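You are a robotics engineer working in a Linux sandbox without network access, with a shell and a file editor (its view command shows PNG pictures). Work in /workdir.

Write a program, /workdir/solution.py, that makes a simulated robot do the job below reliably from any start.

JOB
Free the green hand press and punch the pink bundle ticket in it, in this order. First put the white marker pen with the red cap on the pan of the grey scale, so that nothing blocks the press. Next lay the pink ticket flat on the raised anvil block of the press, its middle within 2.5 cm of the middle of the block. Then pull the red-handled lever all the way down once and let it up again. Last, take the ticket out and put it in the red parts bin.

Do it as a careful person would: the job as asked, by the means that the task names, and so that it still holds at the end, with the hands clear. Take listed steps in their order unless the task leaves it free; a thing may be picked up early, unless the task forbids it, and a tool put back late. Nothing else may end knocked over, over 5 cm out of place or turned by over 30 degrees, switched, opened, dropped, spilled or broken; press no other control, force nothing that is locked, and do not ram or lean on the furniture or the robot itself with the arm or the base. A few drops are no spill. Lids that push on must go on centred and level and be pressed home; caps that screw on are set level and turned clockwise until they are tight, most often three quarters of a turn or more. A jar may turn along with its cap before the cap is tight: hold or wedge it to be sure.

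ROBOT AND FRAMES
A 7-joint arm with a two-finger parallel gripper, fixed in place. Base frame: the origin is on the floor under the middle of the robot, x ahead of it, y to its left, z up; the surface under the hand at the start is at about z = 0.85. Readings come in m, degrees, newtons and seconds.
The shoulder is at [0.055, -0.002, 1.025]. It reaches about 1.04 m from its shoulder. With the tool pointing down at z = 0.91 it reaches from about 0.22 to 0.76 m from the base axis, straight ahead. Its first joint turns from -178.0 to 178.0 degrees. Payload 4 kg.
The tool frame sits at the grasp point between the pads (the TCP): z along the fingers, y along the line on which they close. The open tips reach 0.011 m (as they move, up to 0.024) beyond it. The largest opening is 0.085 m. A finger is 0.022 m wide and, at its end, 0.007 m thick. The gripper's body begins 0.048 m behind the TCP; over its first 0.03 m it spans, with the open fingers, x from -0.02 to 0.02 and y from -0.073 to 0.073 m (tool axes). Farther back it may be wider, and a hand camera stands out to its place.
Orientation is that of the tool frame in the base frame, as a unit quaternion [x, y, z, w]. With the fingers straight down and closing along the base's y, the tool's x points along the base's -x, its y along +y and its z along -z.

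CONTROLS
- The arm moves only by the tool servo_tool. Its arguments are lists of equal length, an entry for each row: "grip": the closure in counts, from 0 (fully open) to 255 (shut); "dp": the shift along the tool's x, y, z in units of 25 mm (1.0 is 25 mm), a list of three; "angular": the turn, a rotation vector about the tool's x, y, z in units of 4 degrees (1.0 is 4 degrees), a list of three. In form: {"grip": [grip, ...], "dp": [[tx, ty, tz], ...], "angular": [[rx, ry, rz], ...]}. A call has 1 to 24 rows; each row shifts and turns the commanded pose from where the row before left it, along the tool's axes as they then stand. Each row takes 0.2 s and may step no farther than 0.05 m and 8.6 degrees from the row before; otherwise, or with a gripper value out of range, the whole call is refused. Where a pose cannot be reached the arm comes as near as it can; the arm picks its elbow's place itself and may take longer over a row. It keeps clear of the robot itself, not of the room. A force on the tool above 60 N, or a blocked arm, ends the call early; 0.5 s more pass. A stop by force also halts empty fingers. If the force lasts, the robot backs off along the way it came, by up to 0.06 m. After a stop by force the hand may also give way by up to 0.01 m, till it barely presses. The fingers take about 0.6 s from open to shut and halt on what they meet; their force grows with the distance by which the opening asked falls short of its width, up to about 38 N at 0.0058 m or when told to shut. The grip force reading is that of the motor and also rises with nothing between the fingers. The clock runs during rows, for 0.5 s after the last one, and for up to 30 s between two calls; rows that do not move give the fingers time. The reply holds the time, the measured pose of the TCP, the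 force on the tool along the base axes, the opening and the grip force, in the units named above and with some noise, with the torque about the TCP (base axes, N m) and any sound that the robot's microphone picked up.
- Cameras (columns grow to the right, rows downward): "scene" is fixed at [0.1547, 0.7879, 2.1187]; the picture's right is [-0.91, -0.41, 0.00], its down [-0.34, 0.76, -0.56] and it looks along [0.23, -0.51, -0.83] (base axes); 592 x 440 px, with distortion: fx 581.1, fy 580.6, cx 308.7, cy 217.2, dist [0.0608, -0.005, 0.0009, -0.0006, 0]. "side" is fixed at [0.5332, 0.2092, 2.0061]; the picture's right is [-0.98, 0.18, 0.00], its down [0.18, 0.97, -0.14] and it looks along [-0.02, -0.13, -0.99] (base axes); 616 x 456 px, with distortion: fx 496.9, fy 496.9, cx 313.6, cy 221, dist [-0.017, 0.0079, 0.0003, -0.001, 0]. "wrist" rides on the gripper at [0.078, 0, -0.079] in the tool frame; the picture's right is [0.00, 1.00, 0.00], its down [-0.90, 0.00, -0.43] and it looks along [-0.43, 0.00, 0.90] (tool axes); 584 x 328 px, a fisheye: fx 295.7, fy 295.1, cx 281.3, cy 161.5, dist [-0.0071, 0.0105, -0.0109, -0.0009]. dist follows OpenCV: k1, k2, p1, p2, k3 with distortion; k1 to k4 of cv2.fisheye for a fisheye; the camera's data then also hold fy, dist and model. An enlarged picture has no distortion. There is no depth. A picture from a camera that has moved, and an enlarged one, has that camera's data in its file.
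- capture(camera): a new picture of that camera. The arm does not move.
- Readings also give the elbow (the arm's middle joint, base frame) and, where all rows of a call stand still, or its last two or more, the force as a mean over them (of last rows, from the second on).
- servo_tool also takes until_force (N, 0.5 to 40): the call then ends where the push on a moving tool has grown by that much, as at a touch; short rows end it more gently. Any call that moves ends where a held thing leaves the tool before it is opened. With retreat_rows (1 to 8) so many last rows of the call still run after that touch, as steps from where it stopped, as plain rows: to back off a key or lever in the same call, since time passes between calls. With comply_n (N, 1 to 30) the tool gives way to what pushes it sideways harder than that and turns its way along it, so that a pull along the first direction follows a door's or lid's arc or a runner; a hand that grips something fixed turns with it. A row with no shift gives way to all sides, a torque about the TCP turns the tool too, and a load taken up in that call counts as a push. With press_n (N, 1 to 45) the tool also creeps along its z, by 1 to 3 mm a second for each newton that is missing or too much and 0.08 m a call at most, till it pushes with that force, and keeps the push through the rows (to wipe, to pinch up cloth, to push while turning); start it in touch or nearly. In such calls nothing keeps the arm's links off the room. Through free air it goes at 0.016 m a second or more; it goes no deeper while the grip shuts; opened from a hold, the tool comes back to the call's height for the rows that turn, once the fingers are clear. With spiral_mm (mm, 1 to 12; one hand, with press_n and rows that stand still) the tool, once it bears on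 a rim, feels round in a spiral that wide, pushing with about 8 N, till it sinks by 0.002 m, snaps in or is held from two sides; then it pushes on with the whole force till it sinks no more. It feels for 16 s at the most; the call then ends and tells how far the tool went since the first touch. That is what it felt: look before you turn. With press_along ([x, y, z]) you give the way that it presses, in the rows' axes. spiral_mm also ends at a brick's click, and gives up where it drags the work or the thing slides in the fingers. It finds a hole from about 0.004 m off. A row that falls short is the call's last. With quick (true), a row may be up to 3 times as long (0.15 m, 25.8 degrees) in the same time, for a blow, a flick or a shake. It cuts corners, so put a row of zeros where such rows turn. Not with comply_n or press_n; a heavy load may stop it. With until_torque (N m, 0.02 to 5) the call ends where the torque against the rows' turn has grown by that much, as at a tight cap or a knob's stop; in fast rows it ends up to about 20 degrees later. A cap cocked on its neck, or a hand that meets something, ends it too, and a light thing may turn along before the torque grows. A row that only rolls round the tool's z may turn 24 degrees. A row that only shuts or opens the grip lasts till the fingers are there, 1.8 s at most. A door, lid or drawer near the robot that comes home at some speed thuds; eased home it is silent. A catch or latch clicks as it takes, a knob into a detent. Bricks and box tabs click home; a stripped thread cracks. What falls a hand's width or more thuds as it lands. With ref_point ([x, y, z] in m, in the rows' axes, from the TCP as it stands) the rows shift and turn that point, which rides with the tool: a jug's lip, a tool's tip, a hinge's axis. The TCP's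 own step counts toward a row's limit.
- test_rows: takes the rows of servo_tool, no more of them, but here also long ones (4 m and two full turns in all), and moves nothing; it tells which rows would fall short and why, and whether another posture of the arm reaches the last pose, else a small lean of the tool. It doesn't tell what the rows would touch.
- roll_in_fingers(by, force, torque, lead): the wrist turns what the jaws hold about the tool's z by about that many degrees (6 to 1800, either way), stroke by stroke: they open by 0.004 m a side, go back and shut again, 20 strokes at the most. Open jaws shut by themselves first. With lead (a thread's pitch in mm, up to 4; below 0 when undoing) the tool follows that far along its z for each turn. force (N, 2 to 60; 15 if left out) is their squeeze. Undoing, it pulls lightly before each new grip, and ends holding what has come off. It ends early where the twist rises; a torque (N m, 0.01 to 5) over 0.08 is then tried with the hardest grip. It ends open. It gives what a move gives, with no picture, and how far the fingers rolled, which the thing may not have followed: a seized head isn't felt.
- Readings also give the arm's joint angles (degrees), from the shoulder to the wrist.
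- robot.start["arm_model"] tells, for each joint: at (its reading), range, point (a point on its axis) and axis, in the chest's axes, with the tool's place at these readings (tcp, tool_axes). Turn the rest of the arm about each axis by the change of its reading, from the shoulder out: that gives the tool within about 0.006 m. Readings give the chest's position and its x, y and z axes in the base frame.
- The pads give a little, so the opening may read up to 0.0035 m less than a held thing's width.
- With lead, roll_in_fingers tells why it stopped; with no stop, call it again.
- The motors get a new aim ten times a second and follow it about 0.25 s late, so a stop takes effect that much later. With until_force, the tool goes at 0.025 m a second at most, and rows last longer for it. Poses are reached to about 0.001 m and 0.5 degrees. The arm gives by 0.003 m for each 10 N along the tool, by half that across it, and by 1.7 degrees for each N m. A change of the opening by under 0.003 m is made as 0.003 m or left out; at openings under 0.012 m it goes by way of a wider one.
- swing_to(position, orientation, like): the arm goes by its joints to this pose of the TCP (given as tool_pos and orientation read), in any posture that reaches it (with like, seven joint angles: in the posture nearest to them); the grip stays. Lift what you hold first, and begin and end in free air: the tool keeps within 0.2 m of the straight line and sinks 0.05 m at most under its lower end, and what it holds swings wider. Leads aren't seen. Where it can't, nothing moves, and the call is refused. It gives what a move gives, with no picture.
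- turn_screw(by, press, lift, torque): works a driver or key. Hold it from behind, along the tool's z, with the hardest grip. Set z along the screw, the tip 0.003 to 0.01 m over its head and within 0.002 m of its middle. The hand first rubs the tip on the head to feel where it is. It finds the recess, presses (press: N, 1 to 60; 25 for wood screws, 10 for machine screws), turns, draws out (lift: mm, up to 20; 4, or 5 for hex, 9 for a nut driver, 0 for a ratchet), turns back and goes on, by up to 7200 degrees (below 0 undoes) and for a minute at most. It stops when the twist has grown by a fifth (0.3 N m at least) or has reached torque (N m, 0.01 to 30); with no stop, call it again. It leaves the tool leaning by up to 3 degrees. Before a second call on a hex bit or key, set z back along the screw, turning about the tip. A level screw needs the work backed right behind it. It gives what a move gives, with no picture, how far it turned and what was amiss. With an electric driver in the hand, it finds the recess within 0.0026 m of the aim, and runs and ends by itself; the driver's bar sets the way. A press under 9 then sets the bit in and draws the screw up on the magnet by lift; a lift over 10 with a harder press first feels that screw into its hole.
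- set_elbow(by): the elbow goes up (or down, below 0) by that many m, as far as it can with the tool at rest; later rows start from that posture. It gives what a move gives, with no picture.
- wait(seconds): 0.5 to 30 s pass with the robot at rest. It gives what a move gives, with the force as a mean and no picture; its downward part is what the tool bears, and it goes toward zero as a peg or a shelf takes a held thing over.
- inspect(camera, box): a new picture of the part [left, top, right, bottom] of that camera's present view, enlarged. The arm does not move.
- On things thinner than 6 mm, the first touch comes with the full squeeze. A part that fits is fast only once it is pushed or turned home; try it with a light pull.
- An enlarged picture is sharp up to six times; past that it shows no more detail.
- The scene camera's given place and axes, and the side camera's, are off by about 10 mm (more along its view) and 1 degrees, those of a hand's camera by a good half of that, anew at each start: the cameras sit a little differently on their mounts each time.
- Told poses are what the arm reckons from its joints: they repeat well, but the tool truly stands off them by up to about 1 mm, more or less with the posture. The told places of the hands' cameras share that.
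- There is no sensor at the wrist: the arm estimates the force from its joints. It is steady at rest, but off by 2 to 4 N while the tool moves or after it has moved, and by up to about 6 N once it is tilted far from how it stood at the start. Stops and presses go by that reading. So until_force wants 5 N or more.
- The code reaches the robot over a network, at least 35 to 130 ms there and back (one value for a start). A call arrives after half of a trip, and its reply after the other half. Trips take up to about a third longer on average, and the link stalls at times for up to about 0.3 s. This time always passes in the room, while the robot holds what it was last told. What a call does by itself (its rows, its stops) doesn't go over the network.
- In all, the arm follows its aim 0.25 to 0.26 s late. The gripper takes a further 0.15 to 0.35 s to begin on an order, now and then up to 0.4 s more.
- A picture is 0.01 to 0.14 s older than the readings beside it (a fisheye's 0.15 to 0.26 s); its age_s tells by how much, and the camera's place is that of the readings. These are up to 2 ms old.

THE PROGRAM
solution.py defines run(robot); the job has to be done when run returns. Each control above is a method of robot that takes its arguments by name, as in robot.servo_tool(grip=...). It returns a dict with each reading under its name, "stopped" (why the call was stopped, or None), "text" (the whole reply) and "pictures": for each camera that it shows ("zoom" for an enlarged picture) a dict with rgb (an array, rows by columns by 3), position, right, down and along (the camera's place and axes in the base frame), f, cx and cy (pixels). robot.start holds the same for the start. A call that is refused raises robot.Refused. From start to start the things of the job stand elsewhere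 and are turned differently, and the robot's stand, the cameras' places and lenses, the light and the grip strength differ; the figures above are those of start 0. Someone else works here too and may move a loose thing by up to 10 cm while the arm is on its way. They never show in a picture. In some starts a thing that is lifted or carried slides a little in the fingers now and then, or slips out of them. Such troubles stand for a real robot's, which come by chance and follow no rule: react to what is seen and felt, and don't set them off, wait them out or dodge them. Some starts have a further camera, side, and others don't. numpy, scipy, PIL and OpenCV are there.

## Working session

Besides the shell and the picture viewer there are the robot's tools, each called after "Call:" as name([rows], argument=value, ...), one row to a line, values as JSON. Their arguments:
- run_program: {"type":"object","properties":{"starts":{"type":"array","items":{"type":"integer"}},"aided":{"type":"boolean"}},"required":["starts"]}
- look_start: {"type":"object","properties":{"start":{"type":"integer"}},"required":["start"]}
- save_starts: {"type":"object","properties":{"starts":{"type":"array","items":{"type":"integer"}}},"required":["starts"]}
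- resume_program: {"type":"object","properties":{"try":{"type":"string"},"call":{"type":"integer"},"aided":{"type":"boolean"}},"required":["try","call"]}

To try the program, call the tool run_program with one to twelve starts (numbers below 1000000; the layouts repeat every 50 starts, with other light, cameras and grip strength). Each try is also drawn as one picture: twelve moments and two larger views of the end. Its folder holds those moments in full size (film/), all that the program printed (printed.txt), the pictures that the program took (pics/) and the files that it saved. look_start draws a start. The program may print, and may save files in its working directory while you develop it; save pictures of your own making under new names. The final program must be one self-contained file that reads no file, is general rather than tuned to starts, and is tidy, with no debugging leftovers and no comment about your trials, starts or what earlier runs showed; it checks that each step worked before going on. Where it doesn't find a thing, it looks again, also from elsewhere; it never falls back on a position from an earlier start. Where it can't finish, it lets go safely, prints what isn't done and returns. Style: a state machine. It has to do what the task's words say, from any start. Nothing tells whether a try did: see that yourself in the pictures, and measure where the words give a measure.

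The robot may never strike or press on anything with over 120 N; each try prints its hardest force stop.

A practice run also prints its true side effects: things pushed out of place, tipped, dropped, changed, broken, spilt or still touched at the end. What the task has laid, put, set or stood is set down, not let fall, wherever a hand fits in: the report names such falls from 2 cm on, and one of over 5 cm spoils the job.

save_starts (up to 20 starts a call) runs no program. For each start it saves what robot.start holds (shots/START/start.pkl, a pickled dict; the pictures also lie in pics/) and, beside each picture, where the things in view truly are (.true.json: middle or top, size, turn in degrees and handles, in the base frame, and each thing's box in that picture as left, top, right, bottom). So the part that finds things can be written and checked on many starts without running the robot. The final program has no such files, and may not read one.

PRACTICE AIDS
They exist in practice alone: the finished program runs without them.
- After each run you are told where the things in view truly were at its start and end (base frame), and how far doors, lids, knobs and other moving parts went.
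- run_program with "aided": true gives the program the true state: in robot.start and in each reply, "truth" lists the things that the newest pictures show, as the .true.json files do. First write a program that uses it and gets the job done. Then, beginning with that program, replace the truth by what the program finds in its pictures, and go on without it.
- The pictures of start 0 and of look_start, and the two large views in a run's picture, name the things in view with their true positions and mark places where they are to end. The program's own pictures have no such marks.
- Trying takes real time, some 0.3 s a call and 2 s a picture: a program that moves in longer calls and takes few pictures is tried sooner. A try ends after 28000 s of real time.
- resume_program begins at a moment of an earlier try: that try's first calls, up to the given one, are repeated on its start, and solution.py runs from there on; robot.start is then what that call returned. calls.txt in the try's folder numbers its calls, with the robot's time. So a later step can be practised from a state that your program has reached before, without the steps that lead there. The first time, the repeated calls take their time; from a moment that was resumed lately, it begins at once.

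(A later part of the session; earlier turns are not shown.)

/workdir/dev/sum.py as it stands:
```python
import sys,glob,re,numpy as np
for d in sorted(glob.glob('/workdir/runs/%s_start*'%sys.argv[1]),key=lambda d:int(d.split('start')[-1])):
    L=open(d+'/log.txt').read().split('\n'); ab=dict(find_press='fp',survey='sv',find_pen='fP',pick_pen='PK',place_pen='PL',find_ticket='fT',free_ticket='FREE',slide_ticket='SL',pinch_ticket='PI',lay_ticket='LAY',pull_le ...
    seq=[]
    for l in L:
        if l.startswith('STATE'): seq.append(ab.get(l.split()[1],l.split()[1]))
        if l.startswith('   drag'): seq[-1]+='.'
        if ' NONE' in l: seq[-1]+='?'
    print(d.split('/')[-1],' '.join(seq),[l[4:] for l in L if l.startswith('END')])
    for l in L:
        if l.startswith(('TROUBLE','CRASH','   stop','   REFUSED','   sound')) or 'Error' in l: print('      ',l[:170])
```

View /workdir/dev/m1.png

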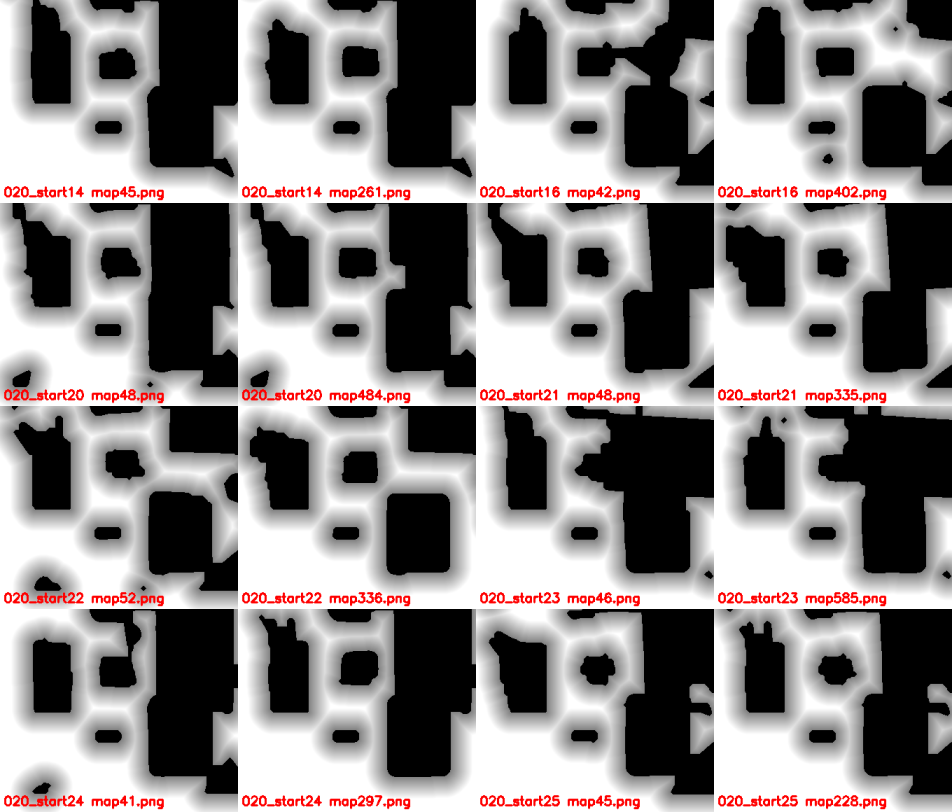

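Call:
run_program(starts=[26,27,28,29,30,31,32,33,34,35,36,37], aided=true)

```text
start 26: the program ran to its end; ended at 266 s after 139 calls; force stops 0; side effects: none; picture: runs/021_start26/film.png
truly, at the start (base frame, m): marker pen middle [0.523, 0.379, 0.907], turned 1.0 degrees; bench scale pan top [0.394, 0.02, 0.868], turned -90.0 degrees; bundle ticket middle [0.35, 0.448, 0.851], turned 90.0 degrees; snap press anvil top [0.541, 0.38, 0.89], turned -90.0 degrees; snap press lever middle [0.532, 0.38, 1.046], turned to -55.0 degrees (shut -55.0, open 0.0); packed bin middle [0.732, -0.089, 0.912], turned 90.0 degrees; bench scale middle [0.376, 0.02, 0.859], turned -90.0 degrees; bench scale tare button middle [0.29, -0.035, 0.869], slid to -0.0 (shut 0.0, open 0.002); zero key middle [0.562, 0.156, 0.897], slid to -0.0 (shut 0.0, open 0.005); sealer arm middle [0.556, -0.286, 0.985], turned to -16.0 degrees (shut -16.0, open 0.0); poly bag middle [0.349, -0.24, 0.85], its own corners [[0.276, -0.19, 0.85], [0.276, -0.29, 0.851], [0.416, -0.29, 0.85], [0.416, -0.19, 0.85]], 100% lying open; leather tab middle [0.376, 0.22, 0.852], turned -90.0 degrees; count key middle [0.562, 0.199, 0.897], slid to -0.0 (shut 0.0, open 0.005); tally counter middle [0.556, 0.18, 0.871], turned -90.0 degrees; bag sealer middle [0.556, -0.32, 0.9], turned -90.0 degrees
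truly, at the end (base frame, m): 
truly, parts that move: snap press lever turns from -55 (shut) to 0 (open) degrees: -55 at the start, -55 to 0 on the way, -55 at the end; bench scale tare button slides from 0 (shut) to 2 (open) mm: -0 at the start, -0 to -0 on the way, -0 at the end; zero key slides from 0 (shut) to 5 (open) mm: -0 at the start, -0 to -0 on the way, -0 at the end; sealer arm turns from -16 (shut) to 0 (open) degrees: -16 at the start, -16 to -16 on the way, -16 at the end; count key slides from 0 (shut) to 5 (open) mm: -0 at the start, -0 to -0 on the way, -0 at the end

start 27: the program ran to its end; ended at 264 s after 139 calls; force stops 0; side effects: none; picture: runs/021_start27/film.png
truly, at the start (base frame, m): marker pen middle [0.709, -0.102, 0.907], turned -44.0 degrees; bench scale pan top [0.363, -0.264, 0.868], turned -135.0 degrees; bundle ticket middle [0.417, -0.059, 0.851], turned 45.0 degrees; snap press anvil top [0.722, -0.114, 0.89], turned -135.0 degrees; snap press lever middle [0.716, -0.108, 1.046], turned to -55.0 degrees (shut -55.0, open 0.0); packed bin middle [0.482, -0.455, 0.912], turned 45.0 degrees; leather tab middle [0.492, -0.11, 0.852], turned -135.0 degrees; count key middle [0.609, -0.257, 0.897], slid to -0.0 (shut 0.0, open 0.005); tally counter middle [0.591, -0.266, 0.871], turned -135.0 degrees; zero key middle [0.578, -0.287, 0.897], slid to -0.0 (shut 0.0, open 0.005)
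truly, at the end (base frame, m): marker pen middle [0.363, -0.262, 0.877], turned -90.0 degrees; bench scale pan top [0.363, -0.264, 0.868], turned -135.0 degrees; bundle ticket middle [0.466, -0.471, 0.855], turned 139.0 degrees; snap press anvil top [0.722, -0.114, 0.89], turned -135.0 degrees; snap press lever middle [0.716, -0.108, 1.046], turned to -55.0 degrees (shut -55.0, open 0.0); packed bin middle [0.482, -0.455, 0.913], turned 45.0 degrees; bench scale middle [0.351, -0.252, 0.859], turned -135.0 degrees; bench scale tare button middle [0.251, -0.23, 0.869], slid to -0.0 (shut 0.0, open 0.002); zero key middle [0.578, -0.287, 0.897], slid to -0.0 (shut 0.0, open 0.005); leather tab middle [0.492, -0.11, 0.852], turned -135.0 degrees; count key middle [0.609, -0.257, 0.897], slid to -0.0 (shut 0.0, open 0.005); tally counter middle [0.591, -0.266, 0.871], turned -135.0 degrees; poly bag middle [0.148, -0.416, 0.85], its own corners [[0.132, -0.33, 0.85], [0.061, -0.4, 0.851], [0.16, -0.499, 0.85], [0.231, -0.428, 0.85]], 100% lying open; sealer arm middle [0.262, -0.595, 0.985], turned to -16.0 degrees (shut -16.0, open 0.0)
truly, parts that move: snap press lever turns from -55 (shut) to 0 (open) degrees: -55 at the start, -55 to 0 on the way, -55 at the end; count key slides from 0 (shut) to 5 (open) mm: -0 at the start, -0 to -0 on the way, -0 at the end; zero key slides from 0 (shut) to 5 (open) mm: -0 at the start, -0 to -0 on the way, -0 at the end; bench scale tare button slides from 0 (shut) to 2 (open) mm: -0 at the start, -0 to -0 on the way, -0 at the end; sealer arm turns from -16 (shut) to 0 (open) degrees: -16 at the start, -16 to -16 on the way, -16 at the end

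start 28: the program ran to its end; ended at 333 s after 189 calls; force stops 0; side effects: none; picture: runs/021_start28/film.png
truly, at the start (base frame, m): marker pen middle [0.523, 0.429, 0.907], turned 1.0 degrees; bench scale pan top [0.394, 0.07, 0.868], turned -90.0 degrees; bundle ticket middle [0.451, 0.251, 0.851], turned 90.0 degrees; snap press anvil top [0.541, 0.43, 0.89], turned -90.0 degrees; snap press lever middle [0.532, 0.43, 1.046], turned to -55.0 degrees (shut -55.0, open 0.0); packed bin middle [0.747, -0.119, 0.912], turned -4.0 degrees; bench scale tare button middle [0.29, 0.015, 0.869], slid to -0.0 (shut 0.0, open 0.002); bench scale middle [0.376, 0.07, 0.859], turned -90.0 degrees; sealer arm middle [0.556, -0.236, 0.985], turned to -16.0 degrees (shut -16.0, open 0.0); poly bag middle [0.349, -0.19, 0.85], its own corners [[0.276, -0.14, 0.85], [0.276, -0.24, 0.851], [0.416, -0.24, 0.85], [0.416, -0.14, 0.85]], 100% lying open; zero key middle [0.562, 0.206, 0.897], slid to -0.0 (shut 0.0, open 0.005); leather tab middle [0.376, 0.27, 0.852], turned -90.0 degrees; count key middle [0.562, 0.249, 0.897], slid to -0.0 (shut 0.0, open 0.005); tally counter middle [0.556, 0.23, 0.871], turned -90.0 degrees; bag sealer middle [0.556, -0.27, 0.9], turned -90.0 degrees; poly bag middle [0.349, -0.315, 0.85], its own corners [[0.276, -0.265, 0.85], [0.276, -0.365, 0.851], [0.416, -0.365, 0.85], [0.416, -0.265, 0.85]], 100% lying open
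truly, at the end (base frame, m): marker pen middle [0.397, 0.073, 0.877], turned -135.0 degrees; bench scale pan top [0.394, 0.07, 0.868], turned -90.0 degrees; bundle ticket middle [0.775, -0.12, 0.855], turned -91.0 degrees; snap press anvil top [0.541, 0.43, 0.89], turned -90.0 degrees; snap press lever middle [0.532, 0.43, 1.046], turned to -55.0 degrees (shut -55.0, open 0.0); packed bin middle [0.748, -0.119, 0.913], turned -4.0 degrees; bench scale middle [0.376, 0.07, 0.859], turned -90.0 degrees; bench scale tare button middle [0.29, 0.015, 0.869], slid to -0.0 (shut 0.0, open 0.002); zero key middle [0.562, 0.206, 0.897], slid to -0.0 (shut 0.0, open 0.005); sealer arm middle [0.556, -0.236, 0.985], turned to -16.0 degrees (shut -16.0, open 0.0); count key middle [0.562, 0.249, 0.897], slid to -0.0 (shut 0.0, open 0.005); tally counter middle [0.556, 0.23, 0.871], turned -90.0 degrees; poly bag middle [0.349, -0.19, 0.85], its own corners [[0.276, -0.14, 0.85], [0.276, -0.24, 0.851], [0.416, -0.24, 0.85], [0.416, -0.14, 0.85]], 100% lying open; leather tab middle [0.376, 0.27, 0.852], turned -90.0 degrees; bag sealer middle [0.556, -0.27, 0.9], turned -90.0 degrees; poly bag middle [0.349, -0.315, 0.85], its own corners [[0.276, -0.265, 0.85], [0.276, -0.365, 0.851], [0.416, -0.365, 0.85], [0.416, -0.265, 0.85]], 100% lying open
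truly, parts that move: snap press lever turns from -55 (shut) to 0 (open) degrees: -55 at the start, -55 to -0 on the way, -55 at the end; bench scale tare button slides from 0 (shut) to 2 (open) mm: -0 at the start, -0 to -0 on the way, -0 at the end; sealer arm turns from -16 (shut) to 0 (open) degrees: -16 at the start, -16 to -16 on the way, -16 at the end; zero key slides from 0 (shut) to 5 (open) mm: -0 at the start, -0 to -0 on the way, -0 at the end; count key slides from 0 (shut) to 5 (open) mm: -0 at the start, -0 to -0 on the way, -0 at the end

start 29: the program ran to its end; ended at 351 s after 181 calls; force stops 0; side effects: none; picture: runs/021_start29/film.png
truly, at the start (base frame, m): marker pen middle [0.523, 0.479, 0.907], turned 1.0 degrees; bench scale pan top [0.394, 0.12, 0.868], turned -90.0 degrees; bundle ticket middle [0.306, 0.285, 0.851], turned 90.0 degrees; snap press anvil top [0.541, 0.48, 0.89], turned -90.0 degrees; snap press lever middle [0.532, 0.48, 1.046], turned to -55.0 degrees (shut -55.0, open 0.0); packed bin middle [0.613, 0.07, 0.912], turned 90.0 degrees; bench scale tare button middle [0.29, 0.065, 0.869], slid to -0.0 (shut 0.0, open 0.002); bench scale middle [0.376, 0.12, 0.859], turned -90.0 degrees; sealer arm middle [0.556, -0.186, 0.985], turned to -16.0 degrees (shut -16.0, open 0.0); poly bag middle [0.349, -0.14, 0.85], its own corners [[0.276, -0.09, 0.85], [0.276, -0.19, 0.851], [0.416, -0.19, 0.85], [0.416, -0.09, 0.85]], 100% lying open; zero key middle [0.562, 0.256, 0.897], slid to -0.0 (shut 0.0, open 0.005); bag sealer middle [0.556, -0.22, 0.9], turned -90.0 degrees; poly bag middle [0.349, -0.265, 0.85], its own corners [[0.276, -0.215, 0.85], [0.276, -0.315, 0.851], [0.416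, -0.315, 0.85], [0.416, -0.215, 0.85]], 100% lying open; leather tab middle [0.376, 0.32, 0.852], turned -90.0 degrees; count key middle [0.562, 0.299, 0.897], slid to -0.0 (shut 0.0, open 0.005); tally counter middle [0.556, 0.28, 0.871], turned -90.0 degrees
truly, at the end (base frame, m): marker pen middle [0.39, 0.122, 0.877], turned -45.0 degrees; bench scale pan top [0.394, 0.12, 0.868], turned -90.0 degrees; bundle ticket middle [0.599, 0.097, 0.855], turned 178.0 degrees; snap press anvil top [0.541, 0.48, 0.89], turned -90.0 degrees; snap press lever middle [0.532, 0.48, 1.046], turned to -55.0 degrees (shut -55.0, open 0.0); packed bin middle [0.613, 0.07, 0.913], turned 90.0 degrees; bench scale middle [0.376, 0.12, 0.859], turned -90.0 degrees; bench scale tare button middle [0.29, 0.065, 0.869], slid to -0.0 (shut 0.0, open 0.002); zero key middle [0.562, 0.256, 0.897], slid to -0.0 (shut 0.0, open 0.005); leather tab middle [0.376, 0.32, 0.852], turned -90.0 degrees; count key middle [0.562, 0.299, 0.897], slid to -0.0 (shut 0.0, open 0.005); tally counter middle [0.556, 0.28, 0.871], turned -90.0 degrees; poly bag middle [0.349, -0.14, 0.85], its own corners [[0.276, -0.09, 0.85], [0.276, -0.19, 0.851], [0.416, -0.19, 0.85], [0.416, -0.09, 0.85]], 100% lying open; sealer arm middle [0.556, -0.186, 0.985], turned to -16.0 degrees (shut -16.0, open 0.0)
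truly, parts that move: snap press lever turns from -55 (shut) to 0 (open) degrees: -55 at the start, -55 to 0 on the way, -55 at the end; bench scale tare button slides from 0 (shut) to 2 (open) mm: -0 at the start, -0 to -0 on the way, -0 at the end; sealer arm turns from -16 (shut) to 0 (open) degrees: -16 at the start, -16 to -16 on the way, -16 at the end; zero key slides from 0 (shut) to 5 (open) mm: -0 at the start, -0 to -0 on the way, -0 at the end; count key slides from 0 (shut) to 5 (open) mm: -0 at the start, -0 to -0 on the way, -0 at the end; second left drawer unit drawer slides from 0 (shut) to 475 (open) mm: 0 at the start, 0 to 0 on the way, 0 at the end
PINCH_TICKET: the fingers did not get the ticket

start 30: the program ran to its end; ended at 295 s after 160 calls; force stops 0; side effects: none; picture: runs/021_start30/film.png
truly, at the start (base frame, m): marker pen middle [0.573, 0.329, 0.907], turned 1.0 degrees; bench scale pan top [0.444, -0.03, 0.868], turned -90.0 degrees; bundle ticket middle [0.383, 0.321, 0.851], turned 90.0 degrees; snap press anvil top [0.591, 0.33, 0.89], turned -90.0 degrees; snap press lever middle [0.582, 0.33, 1.046], turned to -55.0 degrees (shut -55.0, open 0.0); packed bin middle [0.663, -0.08, 0.912], turned 90.0 degrees; bench scale tare button middle [0.34, -0.085, 0.869], slid to -0.0 (shut 0.0, open 0.002); bench scale middle [0.426, -0.03, 0.859], turned -90.0 degrees; leather tab middle [0.426, 0.17, 0.852], turned -90.0 degrees; zero key middle [0.612, 0.106, 0.897], slid to -0.0 (shut 0.0, open 0.005); poly bag middle [0.399, -0.29, 0.85], its own corners [[0.326, -0.24, 0.85], [0.326, -0.34, 0.851], [0.466, -0.34, 0.85], [0.466, -0.24, 0.85]], 100% lying open; count key middle [0.612, 0.149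, 0.897], slid to -0.0 (shut 0.0, open 0.005); tally counter middle [0.606, 0.13, 0.871], turned -90.0 degrees; sealer arm middle [0.606, -0.336, 0.985], turned to -16.0 degrees (shut -16.0, open 0.0); top left drawer unit drawer middle [0.513, 0.099, 0.729], slid to 0.0 (shut 0.0, open 0.475)
truly, at the end (base frame, m): marker pen middle [0.44, -0.027, 0.877], turned -44.0 degrees; bench scale pan top [0.444, -0.03, 0.868], turned -90.0 degrees; bundle ticket middle [0.671, -0.104, 0.855], turned -175.0 degrees; snap press anvil top [0.591, 0.33, 0.89], turned -90.0 degrees; snap press lever middle [0.582, 0.33, 1.046], turned to -55.0 degrees (shut -55.0, open 0.0); packed bin middle [0.663, -0.08, 0.913], turned 90.0 degrees; bench scale middle [0.426, -0.03, 0.859], turned -90.0 degrees; bench scale tare button middle [0.34, -0.085, 0.869], slid to -0.0 (shut 0.0, open 0.002); zero key middle [0.612, 0.106, 0.897], slid to -0.0 (shut 0.0, open 0.005); leather tab middle [0.426, 0.17, 0.852], turned -90.0 degrees; count key middle [0.612, 0.149, 0.897], slid to -0.0 (shut 0.0, open 0.005); tally counter middle [0.606, 0.13, 0.871], turned -90.0 degrees; poly bag middle [0.399, -0.29, 0.85], its own corners [[0.326, -0.24, 0.85], [0.326, -0.34, 0.851], [0.466, -0.34, 0.85], [0.466, -0.24, 0.85]], 100% lying open; sealer arm middle [0.606, -0.336, 0.985], turned to -16.0 degrees (shut -16.0, open 0.0); top left drawer unit drawer middle [0.513, 0.099, 0.729], slid to 0.0 (shut 0.0, open 0.475)
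truly, parts that move: snap press lever turns from -55 (shut) to 0 (open) degrees: -55 at the start, -55 to 0 on the way, -55 at the end; bench scale tare button slides from 0 (shut) to 2 (open) mm: -0 at the start, -0 to -0 on the way, -0 at the end; zero key slides from 0 (shut) to 5 (open) mm: -0 at the start, -0 to -0 on the way, -0 at the end; count key slides from 0 (shut) to 5 (open) mm: -0 at the start, -0 to -0 on the way, -0 at the end; sealer arm turns from -16 (shut) to 0 (open) degrees: -16 at the start, -16 to -16 on the way, -16 at the end; top left drawer unit drawer slides from 0 (shut) to 475 (open) mm: 0 at the start, 0 to 0 on the way, 0 at the end

start 31: the program ran to its end; ended at 253 s after 129 calls; force stops 0; side effects: none; picture: runs/021_start31/film.png
truly, at the start (base frame, m): marker pen middle [0.523, 0.379, 0.907], turned 1.0 degrees; bench scale pan top [0.394, 0.02, 0.868], turned -90.0 degrees; bundle ticket middle [0.389, 0.398, 0.851], turned 90.0 degrees; snap press anvil top [0.541, 0.38, 0.89], turned -90.0 degrees; snap press lever middle [0.532, 0.38, 1.046], turned to -55.0 degrees (shut -55.0, open 0.0); packed bin middle [0.613, -0.03, 0.912], turned 90.0 degrees; bench scale middle [0.376, 0.02, 0.859], turned -90.0 degrees; bench scale tare button middle [0.29, -0.035, 0.869], slid to -0.0 (shut 0.0, open 0.002); zero key middle [0.562, 0.156, 0.897], slid to -0.0 (shut 0.0, open 0.005); leather tab middle [0.376, 0.22, 0.852], turned -90.0 degrees; sealer arm middle [0.556, -0.286, 0.985], turned to -16.0 degrees (shut -16.0, open 0.0); poly bag middle [0.349, -0.24, 0.85], its own corners [[0.276, -0.19, 0.85], [0.276, -0.29, 0.851], [0.416, -0.29, 0.85], [0.416, -0.19, 0.85]], 100% lying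 open; count key middle [0.562, 0.199, 0.897], slid to -0.0 (shut 0.0, open 0.005); tally counter middle [0.556, 0.18, 0.871], turned -90.0 degrees; bag sealer middle [0.556, -0.32, 0.9], turned -90.0 degrees
truly, at the end (base frame, m): 
truly, parts that move: snap press lever turns from -55 (shut) to 0 (open) degrees: -55 at the start, -55 to 0 on the way, -55 at the end; bench scale tare button slides from 0 (shut) to 2 (open) mm: -0 at the start, -0 to -0 on the way, -0 at the end; zero key slides from 0 (shut) to 5 (open) mm: -0 at the start, -0 to -0 on the way, -0 at the end; sealer arm turns from -16 (shut) to 0 (open) degrees: -16 at the start, -16 to -16 on the way, -16 at the end; count key slides from 0 (shut) to 5 (open) mm: -0 at the start, -0 to -0 on the way, -0 at the end; second left drawer unit drawer slides from 0 (shut) to 475 (open) mm: 0 at the start, 0 to 0 on the way, 0 at the end

start 32: the program ran to its end; ended at 244 s after 131 calls; force stops 0; side effects: none; picture: runs/021_start32/film.png
truly, at the start (base frame, m): marker pen middle [0.523, 0.379, 0.907], turned 1.0 degrees; bench scale pan top [0.394, 0.02, 0.868], turned -90.0 degrees; bundle ticket middle [0.311, 0.43, 0.851], turned 90.0 degrees; snap press anvil top [0.541, 0.38, 0.89], turned -90.0 degrees; snap press lever middle [0.532, 0.38, 1.046], turned to -55.0 degrees (shut -55.0, open 0.0); packed bin middle [0.613, -0.03, 0.912], turned 90.0 degrees; bench scale middle [0.376, 0.02, 0.859], turned -90.0 degrees; bench scale tare button middle [0.29, -0.035, 0.869], slid to -0.0 (shut 0.0, open 0.002); zero key middle [0.562, 0.156, 0.897], slid to -0.0 (shut 0.0, open 0.005); leather tab middle [0.376, 0.22, 0.852], turned -90.0 degrees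; count key middle [0.562, 0.199, 0.897], slid to -0.0 (shut 0.0, open 0.005); sealer arm middle [0.556, -0.286, 0.985], turned to -16.0 degrees (shut -16.0, open 0.0); tally counter middle [0.556, 0.18, 0.871], turned -90.0 degrees; poly bag middle [0.349, -0.24, 0.85], its own corners [[0.276, -0.19, 0.85], [0.276, -0.29, 0.851], [0.416, -0.29, 0.85], [0.416, -0.19, 0.85]], 100% lying open; top left drawer unit drawer middle [0.463, 0.149, 0.729], slid to 0.0 (shut 0.0, open 0.475); bag sealer middle [0.556, -0.32, 0.9], turned -90.0 degrees
truly, at the end (base frame, m): marker pen middle [0.392, 0.02, 0.876], turned -45.0 degrees; bench scale pan top [0.394, 0.02, 0.868], turned -90.0 degrees; bundle ticket middle [0.613, -0.054, 0.855], turned -175.0 degrees; snap press anvil top [0.541, 0.38, 0.89], turned -90.0 degrees; snap press lever middle [0.532, 0.38, 1.046], turned to -55.0 degrees (shut -55.0, open 0.0); packed bin middle [0.613, -0.03, 0.913], turned 90.0 degrees; bench scale middle [0.376, 0.02, 0.859], turned -90.0 degrees; bench scale tare button middle [0.29, -0.035, 0.869], slid to -0.0 (shut 0.0, open 0.002); zero key middle [0.562, 0.156, 0.897], slid to -0.0 (shut 0.0, open 0.005); leather tab middle [0.376, 0.22, 0.852], turned -90.0 degrees; count key middle [0.562, 0.199, 0.897], slid to -0.0 (shut 0.0, open 0.005); tally counter middle [0.556, 0.18, 0.871], turned -90.0 degrees; poly bag middle [0.349, -0.24, 0.85], its own corners [[0.276, -0.19, 0.85], [0.276, -0.29, 0.851], [0.416, -0.29, 0.85], [0.416, -0.19, 0.85]], 100% lying open; sealer arm middle [0.556, -0.286, 0.985], turned to -16.0 degrees (shut -16.0, open 0.0); top left drawer unit drawer middle [0.463, 0.149, 0.729], slid to 0.0 (shut 0.0, open 0.475)
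truly, parts that move: snap press lever turns from -55 (shut) to 0 (open) degrees: -55 at the start, -55 to 0 on the way, -55 at the end; bench scale tare button slides from 0 (shut) to 2 (open) mm: -0 at the start, -0 to -0 on the way, -0 at the end; zero key slides from 0 (shut) to 5 (open) mm: -0 at the start, -0 to -0 on the way, -0 at the end; count key slides from 0 (shut) to 5 (open) mm: -0 at the start, -0 to -0 on the way, -0 at the end; sealer arm turns from -16 (shut) to 0 (open) degrees: -16 at the start, -16 to -16 on the way, -16 at the end; top left drawer unit drawer slides from 0 (shut) to 475 (open) mm: 0 at the start, 0 to 0 on the way, 0 at the end; second left drawer unit drawer slides from 0 (shut) to 475 (open) mm: 0 at the start, 0 to 0 on the way, 0 at the end

start 33: the program ran to its end; ended at 261 s after 136 calls; force stops 0; side effects: none; picture: runs/021_start33/film.png
truly, at the start (base frame, m): marker pen middle [0.638, -0.102, 0.907], turned -44.0 degrees; bench scale pan top [0.293, -0.264, 0.868], turned -135.0 degrees; bundle ticket middle [0.448, 0.096, 0.851], turned 45.0 degrees; snap press anvil top [0.651, -0.114, 0.89], turned -135.0 degrees; snap press lever middle [0.645, -0.108, 1.046], turned to -55.0 degrees (shut -55.0, open 0.0); packed bin middle [0.412, -0.455, 0.912], turned 45.0 degrees; leather tab middle [0.421, -0.11, 0.852], turned -135.0 degrees; count key middle [0.538, -0.257, 0.897], slid to -0.0 (shut 0.0, open 0.005); tally counter middle [0.52, -0.266, 0.871], turned -135.0 degrees; zero key middle [0.508, -0.287, 0.897], slid to -0.0 (shut 0.0, open 0.005)
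truly, at the end (base frame, m): marker pen middle [0.293, -0.263, 0.876], turned -89.0 degrees; bench scale pan top [0.293, -0.264, 0.868], turned -135.0 degrees; bundle ticket middle [0.394, -0.476, 0.855], turned 137.0 degrees; snap press anvil top [0.651, -0.114, 0.89], turned -135.0 degrees; snap press lever middle [0.645, -0.108, 1.046], turned to -55.0 degrees (shut -55.0, open 0.0); packed bin middle [0.412, -0.455, 0.913], turned 45.0 degrees; bench scale middle [0.28, -0.252, 0.859], turned -135.0 degrees; bench scale tare button middle [0.18, -0.23, 0.869], slid to -0.0 (shut 0.0, open 0.002); zero key middle [0.508, -0.287, 0.897], slid to -0.0 (shut 0.0, open 0.005); count key middle [0.538, -0.257, 0.897], slid to -0.0 (shut 0.0, open 0.005); tally counter middle [0.52, -0.266, 0.871], turned -135.0 degrees; leather tab middle [0.421, -0.11, 0.852], turned -135.0 degrees; sealer arm middle [0.191, -0.595, 0.985], turned to -16.0 degrees (shut -16.0, open 0.0); poly bag middle [0.077, -0.416, 0.85], its own corners [[0.061, -0.33, 0.85], [-0.01, -0.4, 0.851], [0.089, -0.499, 0.85], [0.16, -0.428, 0.85]], 100% lying open; top left drawer unit drawer middle [0.433, -0.222, 0.729], slid to 0.0 (shut 0.0, open 0.475); parts scoop middle [0.634, -0.407, 0.871], turned -135.0 degrees
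truly, parts that move: snap press lever turns from -55 (shut) to 0 (open) degrees: -55 at the start, -55 to -0 on the way, -55 at the end; count key slides from 0 (shut) to 5 (open) mm: -0 at the start, -0 to -0 on the way, -0 at the end; zero key slides from 0 (shut) to 5 (open) mm: -0 at the start, -0 to -0 on the way, -0 at the end; top left drawer unit drawer slides from 0 (shut) to 475 (open) mm: 0 at the start, 0 to 0 on the way, 0 at the end; bench scale tare button slides from 0 (shut) to 2 (open) mm: -0 at the start, -0 to -0 on the way, -0 at the end; sealer arm turns from -16 (shut) to 0 (open) degrees: -16 at the start, -16 to -16 on the way, -16 at the end; second left drawer unit drawer slides from 0 (shut) to 475 (open) mm: 0 at the start, 0 to 0 on the way, 0 at the end

start 34: the program ran to its end; ended at 263 s after 139 calls; force stops 0; side effects: none; picture: runs/021_start34/film.png
truly, at the start (base frame, m): marker pen middle [0.523, 0.379, 0.907], turned 1.0 degrees; bench scale pan top [0.394, 0.02, 0.868], turned -90.0 degrees; bundle ticket middle [0.233, 0.411, 0.851], turned 90.0 degrees; snap press anvil top [0.541, 0.38, 0.89], turned -90.0 degrees; snap press lever middle [0.532, 0.38, 1.046], turned to -55.0 degrees (shut -55.0, open 0.0); packed bin middle [0.706, -0.102, 0.912], turned 8.0 degrees; bench scale middle [0.376, 0.02, 0.859], turned -90.0 degrees; bench scale tare button middle [0.29, -0.035, 0.869], slid to -0.0 (shut 0.0, open 0.002); zero key middle [0.562, 0.156, 0.897], slid to -0.0 (shut 0.0, open 0.005); sealer arm middle [0.556, -0.286, 0.985], turned to -16.0 degrees (shut -16.0, open 0.0); leather tab middle [0.376, 0.22, 0.852], turned -90.0 degrees; poly bag middle [0.349, -0.24, 0.85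], its own corners [[0.276, -0.19, 0.85], [0.276, -0.29, 0.851], [0.416, -0.29, 0.85], [0.416, -0.19, 0.85]], 100% lying open; count key middle [0.562, 0.199, 0.897], slid to -0.0 (shut 0.0, open 0.005); tally counter middle [0.556, 0.18, 0.871], turned -90.0 degrees; bag sealer middle [0.556, -0.32, 0.9], turned -90.0 degrees; top left drawer unit drawer middle [0.463, 0.149, 0.729], slid to 0.0 (shut 0.0, open 0.475)
truly, at the end (base frame, m): marker pen middle [0.392, 0.022, 0.876], turned -135.0 degrees; bench scale pan top [0.394, 0.02, 0.868], turned -90.0 degrees; bundle ticket middle [0.731, -0.099, 0.855], turned -79.0 degrees; snap press anvil top [0.541, 0.38, 0.89], turned -90.0 degrees; snap press lever middle [0.532, 0.38, 1.046], turned to -55.0 degrees (shut -55.0, open 0.0); packed bin middle [0.707, -0.102, 0.913], turned 8.0 degrees; bench scale middle [0.376, 0.02, 0.859], turned -90.0 degrees; bench scale tare button middle [0.29, -0.035, 0.869], slid to -0.0 (shut 0.0, open 0.002); zero key middle [0.562, 0.156, 0.897], slid to -0.0 (shut 0.0, open 0.005); sealer arm middle [0.556, -0.286, 0.985], turned to -16.0 degrees (shut -16.0, open 0.0); poly bag middle [0.349, -0.24, 0.85], its own corners [[0.276, -0.19, 0.85], [0.276, -0.29, 0.851], [0.416, -0.29, 0.85], [0.416, -0.19, 0.85]], 100% lying open; count key middle [0.562, 0.199, 0.897], slid to -0.0 (shut 0.0, open 0.005); tally counter middle [0.556, 0.18, 0.871], turned -90.0 degrees; leather tab middle [0.376, 0.22, 0.852], turned -90.0 degrees; bag sealer middle [0.556, -0.32, 0.9], turned -90.0 degrees; top left drawer unit drawer middle [0.463, 0.149, 0.729], slid to 0.0 (shut 0.0, open 0.475)
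truly, parts that move: snap press lever turns from -55 (shut) to 0 (open) degrees: -55 at the start, -55 to 0 on the way, -55 at the end; bench scale tare button slides from 0 (shut) to 2 (open) mm: -0 at the start, -0 to -0 on the way, -0 at the end; zero key slides from 0 (shut) to 5 (open) mm: -0 at the start, -0 to -0 on the way, -0 at the end; sealer arm turns from -16 (shut) to 0 (open) degrees: -16 at the start, -16 to -16 on the way, -16 at the end; count key slides from 0 (shut) to 5 (open) mm: -0 at the start, -0 to -0 on the way, -0 at the end; top left drawer unit drawer slides from 0 (shut) to 475 (open) mm: 0 at the start, 0 to 0 on the way, 0 at the end; second left drawer unit drawer slides from 0 (shut) to 475 (open) mm: 0 at the start, 0 to 0 on the way, 0 at the end

start 35: the program ran to its end; ended at 256 s after 139 calls; force stops 0; side effects: none; picture: runs/021_start35/film.png
truly, at the start (base frame, m): marker pen middle [0.638, -0.173, 0.907], turned -44.0 degrees; bench scale pan top [0.293, -0.335, 0.868], turned -135.0 degrees; bundle ticket middle [0.453, 0.052, 0.851], turned 45.0 degrees; snap press anvil top [0.651, -0.185, 0.89], turned -135.0 degrees; snap press lever middle [0.645, -0.178, 1.046], turned to -55.0 degrees (shut -55.0, open 0.0); packed bin middle [0.403, -0.561, 0.912], turned 44.0 degrees; leather tab middle [0.421, -0.181, 0.852], turned -135.0 degrees; bench scale middle [0.28, -0.322, 0.859], turned -135.0 degrees
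truly, at the end (base frame, m): marker pen middle [0.295, -0.334, 0.877], turned 180.0 degrees; bench scale pan top [0.293, -0.335, 0.868], turned -135.0 degrees; bundle ticket middle [0.385, -0.577, 0.855], turned 137.0 degrees; snap press anvil top [0.651, -0.185, 0.89], turned -135.0 degrees; snap press lever middle [0.645, -0.178, 1.046], turned to -55.0 degrees (shut -55.0, open 0.0); packed bin middle [0.403, -0.561, 0.913], turned 44.0 degrees; bench scale middle [0.28, -0.322, 0.859], turned -135.0 degrees; bench scale tare button middle [0.18, -0.301, 0.869], slid to -0.0 (shut 0.0, open 0.002); zero key middle [0.508, -0.358, 0.897], slid to -0.0 (shut 0.0, open 0.005); leather tab middle [0.421, -0.181, 0.852], turned -135.0 degrees; count key middle [0.538, -0.327, 0.897], slid to -0.0 (shut 0.0, open 0.005); tally counter middle [0.52, -0.337, 0.871], turned -135.0 degrees; poly bag middle [0.077, -0.487, 0.85], its own corners [[0.061, -0.4, 0.85], [-0.01, -0.471, 0.851], [0.089, -0.57, 0.85], [0.16, -0.499, 0.85]], 100% lying open; sealer arm middle [0.191, -0.666, 0.985], turned to -16.0 degrees (shut -16.0, open 0.0)
truly, parts that move: snap press lever turns from -55 (shut) to 0 (open) degrees: -55 at the start, -55 to 0 on the way, -55 at the end; count key slides from 0 (shut) to 5 (open) mm: -0 at the start, -0 to -0 on the way, -0 at the end; zero key slides from 0 (shut) to 5 (open) mm: -0 at the start, -0 to -0 on the way, -0 at the end; bench scale tare button slides from 0 (shut) to 2 (open) mm: -0 at the start, -0 to -0 on the way, -0 at the end; sealer arm turns from -16 (shut) to 0 (open) degrees: -16 at the start, -16 to -16 on the way, -16 at the end; top left drawer unit drawer slides from 0 (shut) to 475 (open) mm: 0 at the start,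 0 to 0 on the way, 0 at the end

start 36: the program ran to its end; ended at 285 s after 147 calls; force stops 0; side effects: none; picture: runs/021_start36/film.png
truly, at the start (base frame, m): marker pen middle [0.523, 0.479, 0.907], turned 1.0 degrees; bench scale pan top [0.394, 0.12, 0.868], turned -90.0 degrees; bundle ticket middle [0.268, 0.317, 0.851], turned 90.0 degrees; snap press anvil top [0.541, 0.48, 0.89], turned -90.0 degrees; snap press lever middle [0.532, 0.48, 1.046], turned to -55.0 degrees (shut -55.0, open 0.0); packed bin middle [0.613, 0.07, 0.912], turned 90.0 degrees; bench scale tare button middle [0.29, 0.065, 0.869], slid to -0.0 (shut 0.0, open 0.002); bench scale middle [0.376, 0.12, 0.859], turned -90.0 degrees; sealer arm middle [0.556, -0.186, 0.985], turned to -16.0 degrees (shut -16.0, open 0.0); poly bag middle [0.349, -0.14, 0.85], its own corners [[0.276, -0.09, 0.85], [0.276, -0.19, 0.851], [0.416, -0.19, 0.85], [0.416, -0.09, 0.85]], 100% lying open; zero key middle [0.562, 0.256, 0.897], slid to -0.0 (shut 0.0, open 0.005); bag sealer middle [0.556, -0.22, 0.9], turned -90.0 degrees; leather tab middle [0.376, 0.32, 0.852], turned -90.0 degrees; count key middle [0.562, 0.299, 0.897], slid to -0.0 (shut 0.0, open 0.005); tally counter middle [0.556, 0.28, 0.871], turned -90.0 degrees; poly bag middle [0.349, -0.265, 0.85], its own corners [[0.276, -0.215, 0.85], [0.276, -0.315, 0.851], [0.416, -0.315, 0.85], [0.416, -0.215, 0.85]], 100% lying open
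truly, at the end (base frame, m): marker pen middle [0.392, 0.121, 0.878], turned -45.0 degrees; bench scale pan top [0.394, 0.12, 0.868], turned -90.0 degrees; bundle ticket middle [0.612, 0.1, 0.855], turned -180.0 degrees; snap press anvil top [0.541, 0.48, 0.89], turned -90.0 degrees; snap press lever middle [0.532, 0.48, 1.046], turned to -55.0 degrees (shut -55.0, open 0.0); packed bin middle [0.613, 0.07, 0.913], turned 90.0 degrees; bench scale middle [0.376, 0.12, 0.859], turned -90.0 degrees; bench scale tare button middle [0.29, 0.065, 0.869], slid to -0.0 (shut 0.0, open 0.002); zero key middle [0.562, 0.256, 0.897], slid to -0.0 (shut 0.0, open 0.005); leather tab middle [0.376, 0.32, 0.852], turned -90.0 degrees; count key middle [0.562, 0.299, 0.897], slid to -0.0 (shut 0.0, open 0.005); tally counter middle [0.556, 0.28, 0.871], turned -90.0 degrees; poly bag middle [0.349, -0.14, 0.85], its own corners [[0.276, -0.09, 0.85], [0.276, -0.19, 0.851], [0.416, -0.19, 0.85], [0.416, -0.09, 0.85]], 100% lying open; sealer arm middle [0.556, -0.186, 0.985], turned to -16.0 degrees (shut -16.0, open 0.0); top left drawer unit drawer middle [0.463, 0.249, 0.729], slid to 0.0 (shut 0.0, open 0.475)
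truly, parts that move: snap press lever turns from -55 (shut) to 0 (open) degrees: -55 at the start, -55 to 0 on the way, -55 at the end; bench scale tare button slides from 0 (shut) to 2 (open) mm: -0 at the start, -0 to -0 on the way, -0 at the end; sealer arm turns from -16 (shut) to 0 (open) degrees: -16 at the start, -16 to -16 on the way, -16 at the end; zero key slides from 0 (shut) to 5 (open) mm: -0 at the start, -0 to -0 on the way, -0 at the end; count key slides from 0 (shut) to 5 (open) mm: -0 at the start, -0 to -0 on the way, -0 at the end; top left drawer unit drawer slides from 0 (shut) to 475 (open) mm: 0 at the start, 0 to 0 on the way, 0 at the end; second left drawer unit drawer slides from 0 (shut) to 475 (open) mm: 0 at the start, 0 to 0 on the way, 0 at the end

start 37: the program ran to its end; ended at 256 s after 135 calls; force stops 0; side effects: none; picture: runs/021_start37/film.png
truly, at the start (base frame, m): marker pen middle [0.523, 0.379, 0.907], turned 1.0 degrees; bench scale pan top [0.394, 0.02, 0.868], turned -90.0 degrees; bundle ticket middle [0.356, 0.415, 0.851], turned 90.0 degrees; snap press anvil top [0.541, 0.38, 0.89], turned -90.0 degrees; snap press lever middle [0.532, 0.38, 1.046], turned to -55.0 degrees (shut -55.0, open 0.0); packed bin middle [0.694, -0.096, 0.912], turned -4.0 degrees; bench scale middle [0.376, 0.02, 0.859], turned -90.0 degrees; bench scale tare button middle [0.29, -0.035, 0.869], slid to -0.0 (shut 0.0, open 0.002); zero key middle [0.562, 0.156, 0.897], slid to -0.0 (shut 0.0, open 0.005); sealer arm middle [0.556, -0.286, 0.985], turned to -16.0 degrees (shut -16.0, open 0.0); poly bag middle [0.349, -0.24, 0.85], its own corners [[0.276, -0.19, 0.85], [0.276, -0.29, 0.851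], [0.416, -0.29, 0.85], [0.416, -0.19, 0.85]], 100% lying open; leather tab middle [0.376, 0.22, 0.852], turned -90.0 degrees; count key middle [0.562, 0.199, 0.897], slid to -0.0 (shut 0.0, open 0.005); tally counter middle [0.556, 0.18, 0.871], turned -90.0 degrees; bag sealer middle [0.556, -0.32, 0.9], turned -90.0 degrees; poly bag middle [0.349, -0.365, 0.85], its own corners [[0.276, -0.315, 0.85], [0.276, -0.415, 0.851], [0.416, -0.415, 0.85], [0.416, -0.315, 0.85]], 100% lying open
truly, at the end (base frame, m): 
truly, parts that move: snap press lever turns from -55 (shut) to 0 (open) degrees: -55 at the start, -55 to 0 on the way, -55 at the end; bench scale tare button slides from 0 (shut) to 2 (open) mm: -0 at the start, -0 to -0 on the way, -0 at the end; zero key slides from 0 (shut) to 5 (open) mm: -0 at the start, -0 to -0 on the way, -0 at the end; sealer arm turns from -16 (shut) to 0 (open) degrees: -16 at the start, -16 to -16 on the way, -16 at the end; count key slides from 0 (shut) to 5 (open) mm: -0 at the start, -0 to -0 on the way, -0 at the end; second left drawer unit drawer slides from 0 (shut) to 475 (open) mm: 0 at the start, 0 to 0 on the way, 0 at the end
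```

```bash
cd /workdir; python3 dev/sum.py 021 | grep -v "held thing\|thud" | cut -c1-220; for s in 26 31 37; do tail -7 runs/021_start$s/log.txt | grep "pic\|END" | cut -c1-130; done; for d in runs/021_start*; do grep -B4 "STATE pull_lever" $d/log.txt | grep pic | sed 's/.*| //' | tr '\n' ';'; done; echo;  for d in runs/021_start*; do grep -A3 "STATE pull_lever" $d/log.txt >/dev/null; awk '/STATE pull_lever/{f=1} f&&/pic/{print; exit}' $d/log.txt | sed 's/.*| //' | tr '\n' ';'; done
```

```text
021_start26 fp sv PK PL fT SL.. PI LAY fT LV fT PI BIN fT fP ['t 265.6 calls 139 cpu 14 True True True']
021_start27 fp sv PK PL fT SL... PI LAY fT LV fT PI BIN fT fP ['t 263.4 calls 139 cpu 15 True True True']
021_start28 fp sv PK PL fT?? SL........ PI LAY fT LV fT PI BIN fT fP ['t 333.2 calls 189 cpu 18 True True True']
021_start29 fp sv PK PL fT SL... PI REC fT SL. PI LAY fT LV fT PI BIN fT fP ['t 350.9 calls 181 cpu 15 True True True']
       TROUBLE pinch_ticket the fingers did not get the ticket
021_start30 fp sv PK PL fT SL. fT SL.. PI LAY fT LV fT PI BIN fT fP ['t 295.0 calls 160 cpu 16 True True True']
021_start31 fp sv PK PL fT SL. PI LAY fT LV fT PI BIN fT fP ['t 252.8 calls 129 cpu 12 True True True']
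021_start32 fp sv PK PL fT SL. PI LAY fT LV fT PI BIN fT fP ['t 243.9 calls 131 cpu 13 True True True']
          REFUSED 9 swing_to it found no way there; nothing moved
021_start33 fp sv PK PL fT SL.. PI LAY fT LV fT PI BIN fT fP ['t 261.0 calls 136 cpu 14 True True True']
021_start34 fp sv PK PL fT SL.. PI LAY fT LV fT PI BIN fT fP ['t 262.8 calls 139 cpu 13 True True True']
021_start35 fp sv PK PL fT SL.. PI LAY fT LV fT PI BIN fT fP ['t 256.2 calls 139 cpu 13 True True True']
021_start36 fp sv PK PL fT SL... PI LAY fT LV fT PI BIN fT fP ['t 284.7 calls 147 cpu 13 True True True']
021_start37 fp sv PK PL fT SL. PI LAY fT LV fT PI BIN fT fP ['t 255.6 calls 135 cpu 12 True True True']
  pic 139 #159 wrist t 265.6 
END t 265.6 calls 139 cpu 14 True True True
  pic 129 #148 wrist t 252.8 
END t 252.8 calls 129 cpu 12 True True True
  pic 135 #154 wrist t 255.6 
END t 255.6 calls 135 cpu 12 True True True
ticket [-24  10  41] 90/0;ticket [-22   9  41] 91/0;ticket [-25   9  41] 89/0;ticket [-27  10  41] 90/0;ticket [-25  10  41] 90/0;ticket [-26   9  41] 89/0;ticket [-27  10  41] 90/0;ticket [-26   9  41] 90/0;ticket [-25  10  41] 90/0;ticket [-27  10  41] 90/0;ticket [-27  11  41] 89/0;ticket [-26  10  41] 89/0;
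ticket [-24  10  41] 90/0;ticket [-22   9  41] 91/0;ticket [-25   9  41] 89/0;ticket [-27  10  41] 90/0;ticket [-25  10  41] 90/0;ticket [-26   9  41] 89/0;ticket [-27  10  41] 90/0;ticket [-26   9  41] 90/0;ticket [-25  10  41] 90/0;ticket [-27  10  41] 90/0;ticket [-27  11  41] 89/0;ticket [-26  10  41] 89/0;
```

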